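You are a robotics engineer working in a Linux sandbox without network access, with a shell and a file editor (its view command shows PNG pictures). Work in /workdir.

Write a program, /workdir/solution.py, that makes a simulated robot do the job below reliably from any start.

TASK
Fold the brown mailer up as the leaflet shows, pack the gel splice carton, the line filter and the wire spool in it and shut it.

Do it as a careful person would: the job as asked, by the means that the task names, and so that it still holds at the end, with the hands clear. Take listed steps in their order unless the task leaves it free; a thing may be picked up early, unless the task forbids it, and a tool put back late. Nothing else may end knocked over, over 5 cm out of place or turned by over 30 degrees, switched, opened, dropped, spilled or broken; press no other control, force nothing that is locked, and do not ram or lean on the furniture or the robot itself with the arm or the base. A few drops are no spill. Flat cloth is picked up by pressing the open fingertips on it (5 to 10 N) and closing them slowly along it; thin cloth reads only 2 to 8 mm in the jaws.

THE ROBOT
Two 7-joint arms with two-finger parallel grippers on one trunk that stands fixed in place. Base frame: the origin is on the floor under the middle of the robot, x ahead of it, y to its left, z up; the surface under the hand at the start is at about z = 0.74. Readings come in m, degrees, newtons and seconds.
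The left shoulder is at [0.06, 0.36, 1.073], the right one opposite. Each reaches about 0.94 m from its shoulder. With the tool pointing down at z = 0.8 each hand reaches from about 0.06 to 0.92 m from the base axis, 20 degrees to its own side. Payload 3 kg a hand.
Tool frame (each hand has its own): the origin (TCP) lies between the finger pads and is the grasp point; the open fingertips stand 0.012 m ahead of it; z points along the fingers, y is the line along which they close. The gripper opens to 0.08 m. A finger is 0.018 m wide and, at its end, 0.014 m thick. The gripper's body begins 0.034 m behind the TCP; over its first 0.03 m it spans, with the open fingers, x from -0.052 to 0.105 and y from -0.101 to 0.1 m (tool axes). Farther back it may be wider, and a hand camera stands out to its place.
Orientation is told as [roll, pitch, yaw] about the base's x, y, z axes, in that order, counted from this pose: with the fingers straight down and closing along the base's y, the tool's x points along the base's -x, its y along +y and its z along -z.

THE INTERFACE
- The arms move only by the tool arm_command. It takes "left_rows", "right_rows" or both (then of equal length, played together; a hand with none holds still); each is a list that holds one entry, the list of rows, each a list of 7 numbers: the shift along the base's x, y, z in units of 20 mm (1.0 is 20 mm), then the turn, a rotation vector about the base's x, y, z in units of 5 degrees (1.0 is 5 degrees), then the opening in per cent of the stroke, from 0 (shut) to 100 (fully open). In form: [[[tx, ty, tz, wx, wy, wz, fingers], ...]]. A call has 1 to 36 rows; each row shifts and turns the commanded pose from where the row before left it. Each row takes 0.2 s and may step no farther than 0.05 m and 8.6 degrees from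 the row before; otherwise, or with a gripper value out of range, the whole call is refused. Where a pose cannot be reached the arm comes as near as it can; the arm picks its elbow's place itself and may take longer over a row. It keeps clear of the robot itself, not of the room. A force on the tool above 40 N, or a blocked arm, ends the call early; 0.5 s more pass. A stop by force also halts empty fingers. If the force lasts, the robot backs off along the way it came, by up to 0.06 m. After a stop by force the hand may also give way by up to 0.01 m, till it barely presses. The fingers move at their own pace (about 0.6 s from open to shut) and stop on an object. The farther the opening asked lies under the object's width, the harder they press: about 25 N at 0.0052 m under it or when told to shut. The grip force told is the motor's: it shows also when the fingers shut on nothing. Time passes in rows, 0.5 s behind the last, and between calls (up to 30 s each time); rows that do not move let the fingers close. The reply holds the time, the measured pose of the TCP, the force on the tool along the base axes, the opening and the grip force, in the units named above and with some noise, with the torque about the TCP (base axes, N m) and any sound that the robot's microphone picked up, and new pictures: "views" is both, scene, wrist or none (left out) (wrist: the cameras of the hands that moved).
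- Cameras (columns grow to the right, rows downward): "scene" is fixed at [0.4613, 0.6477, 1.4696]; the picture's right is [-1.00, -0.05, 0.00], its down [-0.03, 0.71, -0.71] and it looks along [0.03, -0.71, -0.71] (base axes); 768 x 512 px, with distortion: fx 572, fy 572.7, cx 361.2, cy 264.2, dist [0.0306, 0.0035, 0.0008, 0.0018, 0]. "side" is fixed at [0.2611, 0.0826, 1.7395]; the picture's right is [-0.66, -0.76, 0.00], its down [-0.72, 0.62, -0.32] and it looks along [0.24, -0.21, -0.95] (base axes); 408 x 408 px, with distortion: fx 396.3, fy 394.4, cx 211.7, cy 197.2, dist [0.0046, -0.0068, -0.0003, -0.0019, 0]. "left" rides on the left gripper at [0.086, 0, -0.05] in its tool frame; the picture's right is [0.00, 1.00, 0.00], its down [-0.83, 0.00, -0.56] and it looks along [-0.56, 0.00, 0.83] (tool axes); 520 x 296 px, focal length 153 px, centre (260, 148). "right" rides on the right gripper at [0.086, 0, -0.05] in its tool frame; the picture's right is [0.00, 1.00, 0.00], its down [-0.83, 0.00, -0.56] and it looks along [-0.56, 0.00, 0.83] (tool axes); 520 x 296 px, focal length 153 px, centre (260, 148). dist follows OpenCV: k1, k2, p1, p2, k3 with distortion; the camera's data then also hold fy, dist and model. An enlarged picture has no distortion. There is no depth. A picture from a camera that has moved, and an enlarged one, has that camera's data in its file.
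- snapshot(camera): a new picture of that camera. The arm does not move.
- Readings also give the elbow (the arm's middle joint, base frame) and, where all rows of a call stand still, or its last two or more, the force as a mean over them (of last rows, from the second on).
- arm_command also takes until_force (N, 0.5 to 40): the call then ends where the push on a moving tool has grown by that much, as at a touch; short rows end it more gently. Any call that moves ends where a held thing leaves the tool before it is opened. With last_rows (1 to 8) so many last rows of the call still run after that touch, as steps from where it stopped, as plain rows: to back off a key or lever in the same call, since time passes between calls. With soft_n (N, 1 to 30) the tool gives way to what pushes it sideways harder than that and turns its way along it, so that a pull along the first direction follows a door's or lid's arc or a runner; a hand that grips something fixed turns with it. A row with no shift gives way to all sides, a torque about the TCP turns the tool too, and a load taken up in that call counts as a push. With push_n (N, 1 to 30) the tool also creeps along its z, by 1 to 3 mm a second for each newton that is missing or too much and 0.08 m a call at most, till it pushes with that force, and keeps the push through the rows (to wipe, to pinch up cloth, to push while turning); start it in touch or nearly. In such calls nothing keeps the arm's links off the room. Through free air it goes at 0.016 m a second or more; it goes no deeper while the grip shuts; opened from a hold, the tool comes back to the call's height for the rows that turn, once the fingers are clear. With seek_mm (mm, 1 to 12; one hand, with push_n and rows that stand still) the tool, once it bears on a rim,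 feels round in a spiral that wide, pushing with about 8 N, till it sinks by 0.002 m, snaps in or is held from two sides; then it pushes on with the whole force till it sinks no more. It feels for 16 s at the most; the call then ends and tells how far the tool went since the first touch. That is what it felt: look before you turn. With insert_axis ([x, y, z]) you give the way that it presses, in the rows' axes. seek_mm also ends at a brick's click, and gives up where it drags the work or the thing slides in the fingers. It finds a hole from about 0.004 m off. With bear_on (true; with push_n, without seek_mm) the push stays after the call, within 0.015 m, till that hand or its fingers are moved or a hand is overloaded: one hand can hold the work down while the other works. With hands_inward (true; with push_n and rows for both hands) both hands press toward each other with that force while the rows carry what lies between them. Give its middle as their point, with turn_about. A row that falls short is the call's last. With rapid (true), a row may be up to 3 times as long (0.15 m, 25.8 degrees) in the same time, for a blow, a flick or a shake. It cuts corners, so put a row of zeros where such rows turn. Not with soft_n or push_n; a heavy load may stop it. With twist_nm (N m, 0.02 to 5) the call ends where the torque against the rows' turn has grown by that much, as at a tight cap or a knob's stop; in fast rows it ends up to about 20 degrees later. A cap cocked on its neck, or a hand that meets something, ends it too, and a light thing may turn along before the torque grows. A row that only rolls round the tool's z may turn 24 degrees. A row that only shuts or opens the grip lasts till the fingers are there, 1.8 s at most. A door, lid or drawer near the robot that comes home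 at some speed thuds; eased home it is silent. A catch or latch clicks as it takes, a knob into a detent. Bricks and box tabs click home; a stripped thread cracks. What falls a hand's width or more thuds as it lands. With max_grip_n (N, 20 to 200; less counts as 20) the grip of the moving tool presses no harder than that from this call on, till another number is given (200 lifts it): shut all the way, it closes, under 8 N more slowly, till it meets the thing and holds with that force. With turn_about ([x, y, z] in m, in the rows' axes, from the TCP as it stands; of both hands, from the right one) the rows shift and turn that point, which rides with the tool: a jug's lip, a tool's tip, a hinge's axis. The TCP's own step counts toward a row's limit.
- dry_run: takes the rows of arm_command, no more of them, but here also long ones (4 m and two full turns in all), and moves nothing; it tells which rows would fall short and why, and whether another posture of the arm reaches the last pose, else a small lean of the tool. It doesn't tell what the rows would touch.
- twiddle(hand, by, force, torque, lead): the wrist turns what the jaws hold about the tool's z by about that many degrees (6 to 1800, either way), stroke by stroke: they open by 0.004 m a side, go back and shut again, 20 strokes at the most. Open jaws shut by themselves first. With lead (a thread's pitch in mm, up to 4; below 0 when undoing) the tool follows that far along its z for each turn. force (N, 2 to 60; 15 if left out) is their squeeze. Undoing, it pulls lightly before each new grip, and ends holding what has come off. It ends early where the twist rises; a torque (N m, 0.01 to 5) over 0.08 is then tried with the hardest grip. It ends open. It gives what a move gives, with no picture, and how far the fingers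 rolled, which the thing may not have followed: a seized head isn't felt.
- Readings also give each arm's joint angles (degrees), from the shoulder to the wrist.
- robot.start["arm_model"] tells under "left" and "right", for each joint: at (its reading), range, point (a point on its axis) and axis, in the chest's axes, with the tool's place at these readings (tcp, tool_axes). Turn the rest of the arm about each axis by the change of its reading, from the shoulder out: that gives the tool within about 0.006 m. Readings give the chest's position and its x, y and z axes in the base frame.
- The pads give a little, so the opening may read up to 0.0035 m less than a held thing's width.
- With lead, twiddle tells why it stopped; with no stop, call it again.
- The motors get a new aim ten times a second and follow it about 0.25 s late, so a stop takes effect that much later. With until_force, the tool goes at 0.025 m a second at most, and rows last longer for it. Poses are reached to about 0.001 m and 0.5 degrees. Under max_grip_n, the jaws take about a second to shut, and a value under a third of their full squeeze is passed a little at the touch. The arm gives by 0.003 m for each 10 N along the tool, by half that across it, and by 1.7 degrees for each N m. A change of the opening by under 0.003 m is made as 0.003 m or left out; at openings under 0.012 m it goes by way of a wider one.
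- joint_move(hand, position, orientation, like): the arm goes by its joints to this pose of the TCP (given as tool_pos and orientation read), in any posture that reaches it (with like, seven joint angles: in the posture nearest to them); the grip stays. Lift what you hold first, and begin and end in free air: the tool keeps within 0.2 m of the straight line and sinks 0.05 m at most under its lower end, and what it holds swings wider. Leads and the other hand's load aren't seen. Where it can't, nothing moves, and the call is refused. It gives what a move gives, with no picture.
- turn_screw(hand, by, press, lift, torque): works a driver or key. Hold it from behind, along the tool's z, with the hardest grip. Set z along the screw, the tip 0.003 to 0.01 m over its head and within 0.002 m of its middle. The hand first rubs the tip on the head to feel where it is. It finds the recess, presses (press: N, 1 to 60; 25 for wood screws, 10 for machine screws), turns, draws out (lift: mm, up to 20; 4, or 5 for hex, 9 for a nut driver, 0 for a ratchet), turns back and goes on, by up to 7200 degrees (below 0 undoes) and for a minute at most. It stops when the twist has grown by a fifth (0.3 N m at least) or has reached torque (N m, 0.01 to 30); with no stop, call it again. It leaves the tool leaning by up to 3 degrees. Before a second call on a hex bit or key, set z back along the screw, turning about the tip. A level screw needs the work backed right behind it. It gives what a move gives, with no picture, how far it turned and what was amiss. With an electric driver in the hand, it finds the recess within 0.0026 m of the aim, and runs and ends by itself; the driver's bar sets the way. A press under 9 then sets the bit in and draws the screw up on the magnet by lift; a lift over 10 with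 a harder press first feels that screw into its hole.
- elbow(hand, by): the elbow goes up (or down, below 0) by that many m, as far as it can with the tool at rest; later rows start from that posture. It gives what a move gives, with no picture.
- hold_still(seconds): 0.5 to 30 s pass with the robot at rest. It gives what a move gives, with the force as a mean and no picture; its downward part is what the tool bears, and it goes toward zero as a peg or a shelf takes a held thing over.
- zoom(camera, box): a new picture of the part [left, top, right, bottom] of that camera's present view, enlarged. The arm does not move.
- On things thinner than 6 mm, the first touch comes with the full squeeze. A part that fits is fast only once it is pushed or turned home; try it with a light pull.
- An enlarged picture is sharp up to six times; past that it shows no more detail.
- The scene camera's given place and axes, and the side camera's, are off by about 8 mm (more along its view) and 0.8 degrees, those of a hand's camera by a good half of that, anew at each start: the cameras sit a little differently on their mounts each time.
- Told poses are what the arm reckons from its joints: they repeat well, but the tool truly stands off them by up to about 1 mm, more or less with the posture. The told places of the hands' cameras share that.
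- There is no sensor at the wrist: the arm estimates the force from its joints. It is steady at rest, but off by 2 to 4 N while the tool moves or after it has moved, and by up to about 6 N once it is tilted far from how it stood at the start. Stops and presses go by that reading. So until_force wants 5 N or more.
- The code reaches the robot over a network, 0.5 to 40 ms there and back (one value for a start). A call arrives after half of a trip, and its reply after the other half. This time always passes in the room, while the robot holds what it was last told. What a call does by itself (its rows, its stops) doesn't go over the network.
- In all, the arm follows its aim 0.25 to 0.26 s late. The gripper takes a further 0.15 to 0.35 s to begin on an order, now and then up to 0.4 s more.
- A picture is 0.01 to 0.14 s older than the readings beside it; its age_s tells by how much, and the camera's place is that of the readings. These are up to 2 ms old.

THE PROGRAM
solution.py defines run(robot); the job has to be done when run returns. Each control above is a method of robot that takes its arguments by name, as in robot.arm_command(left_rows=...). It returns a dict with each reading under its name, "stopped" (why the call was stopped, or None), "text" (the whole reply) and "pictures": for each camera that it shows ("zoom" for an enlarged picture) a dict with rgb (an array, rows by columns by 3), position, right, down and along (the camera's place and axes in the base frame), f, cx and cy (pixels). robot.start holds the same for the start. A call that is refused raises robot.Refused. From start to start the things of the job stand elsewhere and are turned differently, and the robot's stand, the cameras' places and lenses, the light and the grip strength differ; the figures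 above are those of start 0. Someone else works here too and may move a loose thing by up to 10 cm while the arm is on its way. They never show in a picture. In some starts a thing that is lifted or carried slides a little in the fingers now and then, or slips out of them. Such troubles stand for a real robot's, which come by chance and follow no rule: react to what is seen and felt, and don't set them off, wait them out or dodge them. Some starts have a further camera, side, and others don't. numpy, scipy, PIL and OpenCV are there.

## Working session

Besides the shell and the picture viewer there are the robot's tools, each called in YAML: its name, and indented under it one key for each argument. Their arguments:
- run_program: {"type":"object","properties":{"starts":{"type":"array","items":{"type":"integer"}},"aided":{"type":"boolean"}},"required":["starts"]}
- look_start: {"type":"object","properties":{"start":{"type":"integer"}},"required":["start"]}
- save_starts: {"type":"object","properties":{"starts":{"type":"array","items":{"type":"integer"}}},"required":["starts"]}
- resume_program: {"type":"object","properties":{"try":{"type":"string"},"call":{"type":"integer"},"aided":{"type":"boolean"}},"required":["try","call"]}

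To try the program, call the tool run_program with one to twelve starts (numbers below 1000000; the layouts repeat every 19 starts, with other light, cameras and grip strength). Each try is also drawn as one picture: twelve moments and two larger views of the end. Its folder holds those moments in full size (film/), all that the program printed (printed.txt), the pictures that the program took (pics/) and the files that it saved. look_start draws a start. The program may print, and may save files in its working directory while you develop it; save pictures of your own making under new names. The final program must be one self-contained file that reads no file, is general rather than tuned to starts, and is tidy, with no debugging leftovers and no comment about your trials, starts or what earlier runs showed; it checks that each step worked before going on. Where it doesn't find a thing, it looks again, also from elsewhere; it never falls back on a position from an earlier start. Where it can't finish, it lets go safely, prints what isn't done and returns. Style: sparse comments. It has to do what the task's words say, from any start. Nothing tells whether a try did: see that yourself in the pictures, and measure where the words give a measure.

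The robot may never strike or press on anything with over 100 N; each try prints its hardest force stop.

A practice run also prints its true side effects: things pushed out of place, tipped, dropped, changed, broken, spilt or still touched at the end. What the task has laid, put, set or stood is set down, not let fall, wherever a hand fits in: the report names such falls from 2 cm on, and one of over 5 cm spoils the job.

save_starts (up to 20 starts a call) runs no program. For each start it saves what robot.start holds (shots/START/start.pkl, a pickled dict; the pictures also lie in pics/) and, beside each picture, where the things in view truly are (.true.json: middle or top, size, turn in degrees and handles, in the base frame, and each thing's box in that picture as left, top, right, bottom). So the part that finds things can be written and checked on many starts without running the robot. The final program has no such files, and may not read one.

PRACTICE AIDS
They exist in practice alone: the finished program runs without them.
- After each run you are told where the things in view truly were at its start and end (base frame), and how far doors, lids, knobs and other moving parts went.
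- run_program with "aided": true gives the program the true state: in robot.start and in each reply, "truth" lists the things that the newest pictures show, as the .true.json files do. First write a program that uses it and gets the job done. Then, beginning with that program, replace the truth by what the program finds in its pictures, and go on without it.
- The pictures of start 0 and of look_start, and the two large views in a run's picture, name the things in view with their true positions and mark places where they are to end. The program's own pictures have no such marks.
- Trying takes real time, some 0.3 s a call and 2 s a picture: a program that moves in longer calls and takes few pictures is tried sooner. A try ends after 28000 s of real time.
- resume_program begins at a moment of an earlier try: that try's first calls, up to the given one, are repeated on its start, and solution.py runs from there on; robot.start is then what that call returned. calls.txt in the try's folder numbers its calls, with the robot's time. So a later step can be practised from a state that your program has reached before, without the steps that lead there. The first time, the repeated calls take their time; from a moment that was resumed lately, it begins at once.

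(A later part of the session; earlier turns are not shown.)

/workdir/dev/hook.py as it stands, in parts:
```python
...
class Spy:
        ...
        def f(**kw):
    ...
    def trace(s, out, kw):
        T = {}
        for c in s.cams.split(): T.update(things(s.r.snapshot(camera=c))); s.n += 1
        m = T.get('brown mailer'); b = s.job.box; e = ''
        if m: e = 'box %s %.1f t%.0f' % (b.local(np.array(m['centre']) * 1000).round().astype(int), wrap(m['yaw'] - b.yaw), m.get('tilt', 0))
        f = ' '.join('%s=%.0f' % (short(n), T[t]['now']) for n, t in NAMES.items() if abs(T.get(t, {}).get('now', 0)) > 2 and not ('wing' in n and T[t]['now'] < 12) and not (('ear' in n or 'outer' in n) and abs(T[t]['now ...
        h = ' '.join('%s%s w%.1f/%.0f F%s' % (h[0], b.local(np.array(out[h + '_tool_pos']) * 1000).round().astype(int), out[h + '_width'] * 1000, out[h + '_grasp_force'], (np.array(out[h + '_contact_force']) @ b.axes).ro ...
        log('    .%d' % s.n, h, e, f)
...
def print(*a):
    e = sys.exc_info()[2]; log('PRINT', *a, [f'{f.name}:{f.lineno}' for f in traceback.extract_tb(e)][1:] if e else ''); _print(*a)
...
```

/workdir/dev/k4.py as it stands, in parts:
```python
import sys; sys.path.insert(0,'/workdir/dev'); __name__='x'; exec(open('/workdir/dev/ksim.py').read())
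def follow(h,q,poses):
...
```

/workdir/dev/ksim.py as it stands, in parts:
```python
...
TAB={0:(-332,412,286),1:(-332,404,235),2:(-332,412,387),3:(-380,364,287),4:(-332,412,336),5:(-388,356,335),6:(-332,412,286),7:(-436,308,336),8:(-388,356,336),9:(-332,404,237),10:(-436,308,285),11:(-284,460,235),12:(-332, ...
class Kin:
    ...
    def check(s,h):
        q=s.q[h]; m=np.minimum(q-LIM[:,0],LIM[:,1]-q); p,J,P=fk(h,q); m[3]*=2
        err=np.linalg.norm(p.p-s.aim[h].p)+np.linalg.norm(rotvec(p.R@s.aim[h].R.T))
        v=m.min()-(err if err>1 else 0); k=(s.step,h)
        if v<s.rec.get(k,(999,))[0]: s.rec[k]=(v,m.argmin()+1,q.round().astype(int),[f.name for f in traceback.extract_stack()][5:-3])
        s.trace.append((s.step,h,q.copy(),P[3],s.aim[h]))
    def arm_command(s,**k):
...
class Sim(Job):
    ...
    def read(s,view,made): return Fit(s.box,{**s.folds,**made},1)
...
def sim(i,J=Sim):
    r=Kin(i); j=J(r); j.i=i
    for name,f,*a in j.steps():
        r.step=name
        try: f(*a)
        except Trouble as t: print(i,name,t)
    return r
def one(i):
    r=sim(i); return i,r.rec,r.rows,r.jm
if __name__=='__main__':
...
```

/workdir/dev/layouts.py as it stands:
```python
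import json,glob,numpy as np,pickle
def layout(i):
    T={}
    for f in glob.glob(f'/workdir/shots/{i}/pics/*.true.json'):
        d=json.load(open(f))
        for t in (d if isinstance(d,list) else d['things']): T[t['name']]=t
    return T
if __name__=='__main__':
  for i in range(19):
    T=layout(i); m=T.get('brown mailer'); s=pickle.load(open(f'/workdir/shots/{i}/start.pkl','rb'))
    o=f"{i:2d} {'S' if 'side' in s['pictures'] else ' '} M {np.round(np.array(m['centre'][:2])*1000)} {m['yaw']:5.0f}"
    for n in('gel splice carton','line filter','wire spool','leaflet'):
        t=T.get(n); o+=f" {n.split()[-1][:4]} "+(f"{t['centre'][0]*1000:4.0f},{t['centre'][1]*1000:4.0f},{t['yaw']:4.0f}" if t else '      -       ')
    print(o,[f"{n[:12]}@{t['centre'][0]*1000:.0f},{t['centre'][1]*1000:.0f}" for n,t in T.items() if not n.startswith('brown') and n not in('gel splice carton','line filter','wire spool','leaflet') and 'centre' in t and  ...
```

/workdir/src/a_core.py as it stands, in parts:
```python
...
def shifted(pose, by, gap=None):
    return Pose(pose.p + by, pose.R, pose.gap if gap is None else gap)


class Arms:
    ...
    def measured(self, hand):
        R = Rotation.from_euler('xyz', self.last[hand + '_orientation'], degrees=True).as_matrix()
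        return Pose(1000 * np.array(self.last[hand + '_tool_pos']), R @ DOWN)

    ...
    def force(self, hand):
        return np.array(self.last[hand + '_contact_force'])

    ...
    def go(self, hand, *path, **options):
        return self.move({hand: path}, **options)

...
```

```bash
cd /workdir; awk -F'[(,]' '$2>=119 && $2<=150' runs/066_start11/joints.txt | sed "s/\['.*', \('[a-z_]*', '[a-z_]*', '[a-z_]*'\)\], /\1/" | cut -c1-170; sed -n 1170,1176p solution.py; sed -n '124,128p' runs/066_start11/calls.txt
```

```text
(119, 'pinch', 'go', 'move'[18.9, -32.0, -5.6, 164.4, -4.1, 47.6, -28.2], [2.6, 18.9, 40.1, 147.8, -52.4, 32.7, 2.2])
(120, 'grip', 'go', 'move'[18.9, -32.0, -5.6, 164.4, -4.1, 47.6, -28.2], [2.5, 18.7, 40.1, 147.9, -52.4, 32.7, 2.0])
(121, 'slide_to_work', 'go', 'move'[18.9, -32.0, -5.6, 164.4, -4.1, 47.6, -28.2], [2.5, 19.4, 39.9, 147.0, -52.8, 33.0, 0.5])
(122, 'look', 'travel', 'move'[35.8, -5.9, 0.4, 137.0, 0.0, 49.2, -53.8], [2.6, 19.4, 39.8, 147.0, -53.0, 33.0, 0.7])
(124, 'raise_back_wall', 'travel', 'move'[15.9, 48.3, -3.4, 76.9, 53.7, 94.6, -22.3], [2.6, 19.4, 39.8, 147.0, -53.0, 33.0, 0.7])
(125, 'raise_back_wall', 'go', 'move'[15.9, 48.2, -3.4, 77.1, 53.7, 94.4, -22.5], [11.5, 18.3, 6.1, 159.6, -63.7, -20.4, -6.6])
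(126, 'raise_back_wall', 'go', 'move'[15.5, 54.0, -2.6, 75.3, 53.5, 91.6, -25.3], [11.5, 18.1, 6.3, 159.6, -63.8, -20.0, -6.3])
(127, 'release', 'go', 'move'[11.5, 56.8, -3.1, 66.0, 51.6, 98.3, -22.6], [11.5, 18.0, 6.3, 159.6, -63.9, -19.9, -6.2])
(129, 'over', 'travel', 'move'[17.3, -31.2, -4.6, 163.8, -3.3, 47.7, -29.3], [11.4, 18.1, 6.4, 159.6, -64.0, -20.0, -6.2])
(130, 'grip', 'go', 'move'[17.3, -31.2, -4.6, 163.7, -3.3, 47.7, -29.3], [11.4, 18.0, 6.3, 159.6, -64.0, -20.0, -6.2])
(131, 'release', 'go', 'move'[17.3, -31.2, -4.6, 163.7, -3.3, 47.7, -29.3], [5.1, 9.4, 8.2, 151.9, -112.7, -21.6, 41.4])
(132, 'over', 'travel', 'move'[17.3, -31.2, -4.6, 163.7, -3.3, 47.7, -29.3], [-70.6, 8.7, 97.1, 138.2, -163.4, -33.0, 105.5])
(133, 'recover', 'release', 'set_posture'[17.3, -31.2, -4.6, 163.7, -3.3, 47.7, -29.3], [4.0, -32.8, 0.4, 165.0, 0.3, 47.6, -40.9])
(135, 'look', 'travel', 'move'[17.3, -31.2, -4.6, 163.7, -3.3, 47.7, -29.3], [22.5, -10.7, 8.7, 142.0, 1.9, 48.7, -60.3])
(137, 'pinch', 'travel', 'move'[17.3, -31.2, -4.6, 163.7, -3.3, 47.7, -29.3], [24.7, 4.8, 21.5, 151.5, -25.7, 32.6, -19.0])
(138, 'pinch', 'go', 'move'[17.3, -31.2, -4.6, 163.7, -3.3, 47.7, -29.3], [25.5, 13.7, 16.7, 150.2, -38.0, 26.7, -10.5])
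(139, 'grip', 'go', 'move'[17.3, -31.2, -4.6, 163.7, -3.3, 47.7, -29.3], [25.5, 13.7, 16.7, 150.3, -38.1, 26.6, -10.3])
(140, 'slide_to_work', 'go', 'move'[17.3, -31.2, -4.6, 163.7, -3.3, 47.7, -29.3], [26.4, 14.9, 17.4, 148.3, -38.2, 27.5, -10.8])
(141, 'look', 'travel', 'move'[34.2, -5.9, 2.2, 136.8, 0.3, 49.2, -53.7], [26.3, 14.9, 17.3, 148.3, -38.2, 27.5, -10.8])
(143, 'raise_back_wall', 'travel', 'move'[13.5, 48.0, -0.1, 77.4, 52.0, 93.5, -21.6], [26.3, 14.9, 17.4, 148.3, -38.2, 27.5, -10.8])
(144, 'raise_back_wall', 'go', 'move'[13.5, 48.0, -0.1, 77.5, 52.0, 93.3, -21.8], [-17.4, 19.9, 38.4, 165.2, -33.4, -14.7, -36.9])
(145, 'raise_back_wall', 'go', 'move'[14.7, 54.2, -1.6, 75.3, 53.1, 91.4, -25.2], [-17.4, 19.9, 38.4, 165.1, -33.4, -14.7, -36.9])
(146, 'raise_back_wall', 'go', 'move'[17.5, 53.3, -0.1, 80.8, 54.6, 85.8, -26.7], [-17.5, 19.9, 38.4, 165.1, -33.5, -14.6, -36.8])
(147, 'grip', 'go', 'move'[17.5, 53.2, -0.1, 80.8, 54.6, 85.9, -26.6], [-17.6, 19.9, 38.6, 165.1, -33.6, -14.3, -36.8])
(148, 'back', 'raise_back_wall', 'move'[12.7, 13.3, 12.3, 136.9, 82.4, 50.7, -127.0], [30.7, 14.3, 13.3, 148.7, -33.2, 26.9, -15.1])
(149, 'insist', 'go', 'move'[12.7, 13.6, 12.3, 136.7, 82.2, 50.9, -126.8], [30.7, 14.4, 13.3, 148.7, -33.2, 26.9, -15.1])
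(150, 'grip', 'go', 'move'[12.7, 13.6, 12.3, 136.7, 82.1, 51.0, -126.7], [30.6, 14.4, 13.5, 148.6, -33.3, 27.0, -15.3])

        grasp = lid(35, 0, 80)
        arms.travel({'left': [shifted(backed(grasp, 50), 60 * Z)]})
        arms.go('right', *[front(t) for t in steps(0, 35, 4)], step=8, swing=4)
        arms.go('left', backed(grasp, 50), step=25)
        arms.go('left', grasp, step=15)
        way = [(35 * (1 - t), 46 * t) for t in steps(0, 1, 0.1)] + [(0, w) for w in steps(46, 99, 4)]
124 251.6 s arm_command
125 254.1 s arm_command
126 255.5 s arm_command
127 256.6 s arm_command
128 257.6 s hold_still
```

```bash
cd /workdir; ls runs/066_start11/film; cat runs/066_start11/printed.txt; python3 - <<'E'
import sys; sys.path.insert(0,'dev')
from layouts import layout
for i in range(19):
    T=layout(i); print(i,[(n,[round(1000*c) for c in t.get('centre',t.get('top'))],[round(1000*c) for c in t['size']]) for n,t in T.items() if 'leaflet' in n])
E
grep -l "arm was blocked" runs/*/log.txt
```

```text
00_0s.png
01_29s.png
02_58s.png
03_104s.png
04_135s.png
05_178s.png
06_224s.png
07_277s.png
08_344s.png
09_473s.png
10_585s.png
11_718s.png
raise the back wall: a hand ran into something
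DONE
0 []
1 []
2 []
3 []
4 [('leaflet', [918, 78, 873], [420, 193, 265])]
5 []
6 []
7 []
8 []
9 [('leaflet', [821, -32, 873], [420, 193, 265])]
10 []
11 []
12 []
13 [('leaflet', [804, -35, 873], [420, 193, 265])]
14 [('leaflet', [789, 82, 873], [420, 193, 265])]
15 []
16 []
17 []
18 []
runs/066_start11/log.txt
```

View /workdir/shots/11/pics/000_scene.png

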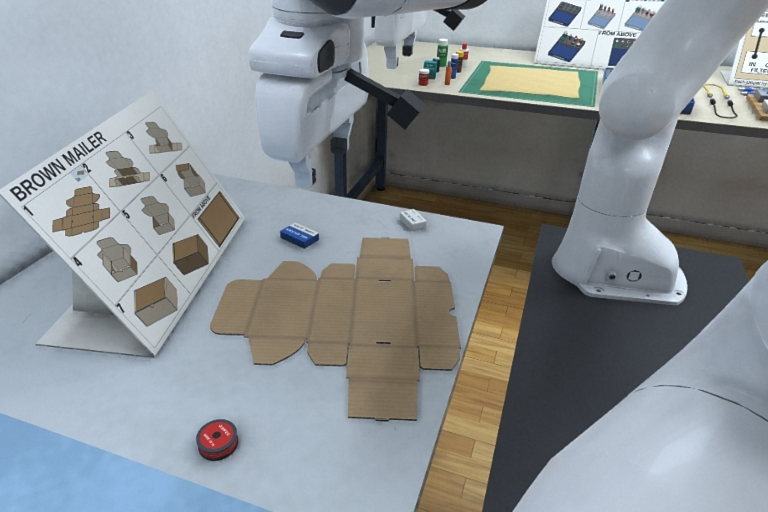

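```bash
cd /workdir; (cat src/a_core.py; cat <<'E'
from PIL import Image
def run(robot):
    a = Arms(robot); out = []
    def say(t): out.append('%s %s F%s st=%s' % (t, a.measured('left').p.round(1), a.force('left'), a.last['stopped']))
    say('start')
    try:
        for i in range(6):
            a.go('left', shifted(a.aim['left'], -10 * Z)); say(i)
        Image.fromarray(robot.snapshot(camera='scene')['pictures']['scene']['rgb']).save('s.png')
        for i in range(12):
            a.go('left', shifted(a.aim['left'], 2 * X)); say('x%d' % i)
            if np.linalg.norm(a.force('left')) > 12: break
    except Trouble as t: say(t)
    open('log.txt', 'w').write('\n'.join(out))
E
) > solution.py
```

```text
(no output)
```

resume_program:
  try: "runs/066_start11"
  call: 125
  aided: true

```text
start 11: the program ran to its end; ended at 267 s after 19 calls; force stops 0; side effects: mailer front is still touched; mailer leaflet is still touched; picture: runs/067_start11/film.png
truly, at the start (base frame, m): brown mailer middle [0.38, -0.103, 0.741], turned -72.0 degrees; gel splice carton middle [0.611, -0.259, 0.748], turned -18.0 degrees; brown mailer inside top [0.384, -0.102, 0.743], turned -72.0 degrees; line filter middle [0.416, -0.4, 0.749], turned -45.0 degrees; wire spool middle [0.492, 0.223, 0.748], turned 154.0 degrees; brown mailer left back ear middle [0.426, 0.025, 0.741], turned to 0.0 degrees (shut 90.0, open 0.0); brown mailer left wall top middle [0.331, 0.048, 0.741], turned to -0.0 degrees (shut 90.0, open 0.0); brown mailer left outer wall middle [0.342, 0.013, 0.741], turned to -0.0 degrees (shut 90.0, open 0.0); brown mailer left inner wall middle [0.32, 0.082, 0.741], turned to -0.0 degrees (shut 90.0, open 0.0); brown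 mailer left lid wing middle [0.509, 0.045, 0.741], turned to 0.0 degrees (shut 90.0, open 0.0); brown mailer right inner wall middle [0.44, -0.289, 0.741], turned to -0.0 degrees (shut 90.0, open 0.0); brown mailer back wall middle [0.461, -0.077, 0.741], turned to -0.0 degrees (shut 90.0, open 0.0); brown mailer left front ear middle [0.267, -0.027, 0.741], turned to -0.0 degrees (shut 90.0, open 0.0); brown mailer right wall top middle [0.429, -0.255, 0.741], turned to -0.0 degrees (shut 90.0, open 0.0); brown mailer lid middle [0.54, -0.052, 0.741], turned to -0.0 degrees (shut 90.0, open 0.0); brown mailer right outer wall middle [0.417, -0.22, 0.741], turned to -0.0 degrees (shut 90.0, open 0.0)
truly, at the end (base frame, m): brown mailer middle [0.405, -0.046, 0.797], turned -90.0 degrees; gel splice carton middle [0.611, -0.259, 0.748], turned -18.0 degrees; brown mailer inside top [0.408, -0.047, 0.798], turned -90.0 degrees; line filter middle [0.416, -0.4, 0.749], turned -45.0 degrees; wire spool middle [0.492, 0.223, 0.748], turned 154.0 degrees; brown mailer right front ear middle [0.373, -0.13, 0.772], turned to 94.0 degrees (shut 90.0, open 0.0); brown mailer front wall middle [0.351, -0.061, 0.819], turned to 92.1 degrees (shut 90.0, open 0.0); brown mailer right outer wall middle [0.402, -0.152, 0.746], turned to 34.9 degrees (shut 90.0, open 0.0); brown mailer left lid wing middle [0.572, 0.024, 0.873], turned to 1.2 degrees (shut 90.0, open 0.0); brown mailer right wall top middle [0.399, -0.189, 0.747], turned to 0.5 degrees (shut 90.0, open 0.0); brown mailer tuck flap middle [0.65, -0.067, 0.824], turned to 0.0 degrees (shut 90.0, open 0.0); brown mailer right inner wall middle [0.396, -0.225, 0.747], turned to 0.3 degrees (shut 90.0, open 0.0);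 brown mailer left front ear middle [0.374, 0.008, 0.868], turned to 89.4 degrees (shut 90.0, open 0.0); brown mailer right back ear middle [0.484, -0.135, 0.776], turned to 91.0 degrees (shut 90.0, open 0.0); brown mailer lid middle [0.572, -0.06, 0.815], turned to 0.1 degrees (shut 90.0, open 0.0); brown mailer back wall middle [0.489, -0.053, 0.805], turned to 1.2 degrees (shut 90.0, open 0.0)
truly, parts that move: brown mailer left back ear turns from 90 (shut) to 0 (open) degrees: 0 at the start, 0 to 151.7 on the way, 88.1 at the end; brown mailer left wall top turns from 90 (shut) to 0 (open) degrees: -0 at the start, -0 to 3.8 on the way, 1.1 at the end; brown mailer left outer wall turns from 90 (shut) to 0 (open) degrees: -0 at the start, -0 to 4.2 on the way, 0.3 at the end; brown mailer left inner wall turns from 90 (shut) to 0 (open) degrees: -0 at the start, -0 to 3 on the way, 1.2 at the end; brown mailer left lid wing turns from 90 (shut) to 0 (open) degrees: 0 at the start, 0 to 1.3 on the way, 1.2 at the end; brown mailer right inner wall turns from 90 (shut) to 0 (open) degrees: -0 at the start, -0 to 0.4 on the way, 0.3 at the end; brown mailer back wall turns from 90 (shut) to 0 (open) degrees: -0 at the start, -0.1 to 1.2 on the way, 1.2 at the end; brown mailer left front ear turns from 90 (shut) to 0 (open) degrees: -0 at the start, -16.5 to 154.6 on the way, 89.4 at the end
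```

```bash
cd /workdir; dev/lg; cp $(ls -d runs/* | tail -1)/s.png /tmp/s.png
```

```text
runs/067_start11
start [641.2  49.7 916.2] F[-0.3 -1.2  2.5] st=None
0 [640.9  49.9 906.3] F[ 0.5 -1.8  1.6] st=None
1 [640.9  50.  895.5] F[ 0.  -2.3  2.9] st=None
2 [641.2  50.1 886.7] F[-0.9 -0.8  2.5] st=None
3 [640.9  50.2 875.6] F[ 0.  -1.2  2.1] st=None
4 [641.4  50.2 866.2] F[-0.1 -2.1  1.7] st=None
5 [641.3  50.  856.4] F[-0.3 -1.4  1.8] st=None
x0 [643.2  50.  856.7] F[-0.7 -0.9  2.7] st=None
x1 [645.5  49.9 855.9] F[-1.  -1.6  2.1] st=None
x2 [646.8  50.  855.4] F[-1.1 -0.9  1.7] st=None
x3 [649.3  49.9 855.8] F[-0.6 -0.7  2. ] st=None
x4 [651.1  49.5 856. ] F[-1.6 -1.2  1.5] st=None
x5 [653.1  50.1 856.4] F[-1.4 -1.1  1. ] st=None
x6 [655.3  50.1 855.8] F[-0.5 -1.6  1.7] st=None
x7 [657.5  50.1 855.5] F[-1.7 -0.7  1.1] st=None
x8 [659.5  50.  855.8] F[-0.5 -1.   1.2] st=None
x9 [660.9  50.4 856. ] F[-1.3 -1.   2. ] st=None
x10 [663.   49.7 855.7] F[-1.  -1.1  1.3] st=None
x11 [664.9  50.  855.6] F[-1.1 -1.3  1.3] st=None
```

View /tmp/s.png

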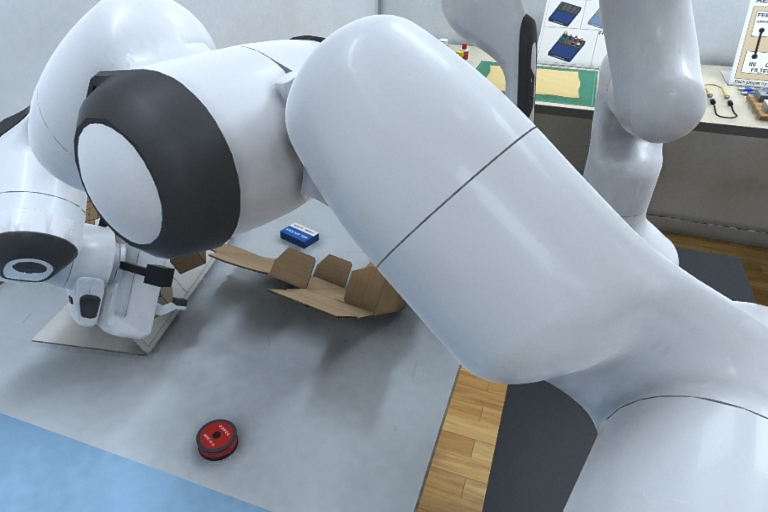

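```bash
cd /workdir; python3 - <<'E'
s=open('dev/ksim.py').read()
s=s.replace("        s.trace.append(","""        if hasattr(s,'edge'):
            z=p.R[:,2]; x=p.R[:,0]; y=p.R[:,1]; balls=[(p.p-d*z,r) for d,r in ((0,25),(100,45),(160,50),(207,55),(260,50))]+[(P[4],60),((P[4]+p.p-207*z)/2,55),(p.p+86*x-55*z,22),(p.p+80*y-60*z,30),(p.p-80*y-60*z,30)]
            a=np.array([s.edge+456,740.]); d=np.array([193,265.]); c=min((np.linalg.norm(b[[0,2]]-a-d*np.clip((b[[0,2]]-a)@d/(d@d),0,1))-r,n) for n,(b,r) in enumerate(balls) if abs(b[1]-s.mid)<290+r or n==0 and (r:=-99))
            if c[0]<s.leaf.get(k,(999,))[0]: s.leaf[k]=(c[0],c[1],p.p.round(),[f.name for f in traceback.extract_stack()][5:-3])
        s.trace.append(""")
s=s.replace("    r=Kin(i); j=J(r); j.i=i\n","    r=Kin(i); j=J(r); j.i=i; r.edge=TAB[i%19][2]; r.leaf={}; r.mid=-(TAB[i%19][0]+TAB[i%19][1])/2+40\n")
s=s.replace("return i,r.rec,r.rows,r.jm","return i,{**r.rec,**{('LEAF',*k):(v[0]-25,*v[1:]) for k,v in r.leaf.items()}},r.rows,r.jm")
s=s.replace("if abs(b[1]-s.mid)<290+r or n==0 and (r:=-99))","if abs(b[1]-s.mid)<290+r) if abs(p.p[1]-s.mid)<290 else (999,0)")
open('dev/ksim.py','w').write(s)
E
python3 dev/ksim.py 8 $(seq 0 18) 2>&1 | cut -c1-230
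```

```text
('LEAF', 'raise the front wall', 'right') 3:j0=-6 16:j0=-3 7:j0=-3 6:j9=3 11:j0=5 10:j0=6 [701. -12. 753.] place_blank/push/push/go
('LEAF', 'raise the front wall', 'left') 9:j0=-1 18:j0=4 15:j0=5 10:j0=5 [646.  16. 753.] place_blank/push/push/go
('LEAF', 'raise the back wall', 'left') 16:j4=-15 1:j4=-15 9:j4=-15 14:j4=-15 13:j4=-15 11:j4=-15 [640. 101. 857.] sim/back/raise_back_wall/go
('LEAF', 'pack the line filter', 'right') 16:j0=-3 7:j0=-3 10:j0=6 15:j0=6 [ 648. -184.  761.] sim/pack/take/go
('LEAF', 'pack the wire spool', 'left') 5:j8=-38 10:j8=-29 6:j8=-4 8:j8=4 [789. 245. 760.] sim/pack/take/go
rows [2059, 1968, 2560, 2353, 2014, 2099, 2437, 2172, 1977, 1974, 2121, 1991, 2252, 1946, 2078, 2099, 2079, 2093, 2026] joint moves [13, 11, 17, 14, 13, 12, 15, 15, 13, 12, 11, 12, 15, 12, 11, 12, 12, 11, 9]
```

```bash
cd /workdir; ls; ls dev src; wc -l src/*.py; cat dev/mk
```

```text
__pycache__
dev
out
pics
runs
shots
solution.py
src
src_062
start0
dev:
aid.py
e1.py
e10.py
e11.py
e12.py
e13.py
e14.py
e2.py
e3.py
e4.py
e5.py
e6.py
e7.py
e8.py
e9.py
ed.py
exp.py
fs.py
fs2.py
geo.py
hook.py
k1.py
k2.py
k3.py
k4.py
kin.py
ksim.py
layouts.py
lg
lib0.py
main.py
marks
mk
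names.py
s1.py
s2.py
s3.py
sheet.py
t1.py
t2.py
t3.py
t4.py
t5.py
t6.py
t8.py
t9.py
topview.py
v.py
v1.py

src:
a_core.py
b_vision.py
c_look.py
d_place.py
e_fold.py
f_job.py
  264 src/a_core.py
  372 src/b_vision.py
  151 src/c_look.py
  244 src/d_place.py
  313 src/e_fold.py
  126 src/f_job.py
 1470 total
#!/bin/bash
# mk FIRST LAST [run call]
cd /workdir; S=None; [ -n "$3" ] && S=$(cat runs/$(printf %03d $3)_*${5}/state$(printf %03d $4).txt)
(cat src/[a-f]_*.py dev/hook.py ${EXP:+dev/exp.py}; echo "FIRST,LAST=$1,$2"; echo "STATE=$S"; echo "TRACE=${TRACE:-None}") > solution.py; python3 -m py_compile solution.py 2>&1 | cut -c1-200 && python3 dev/names.py
```

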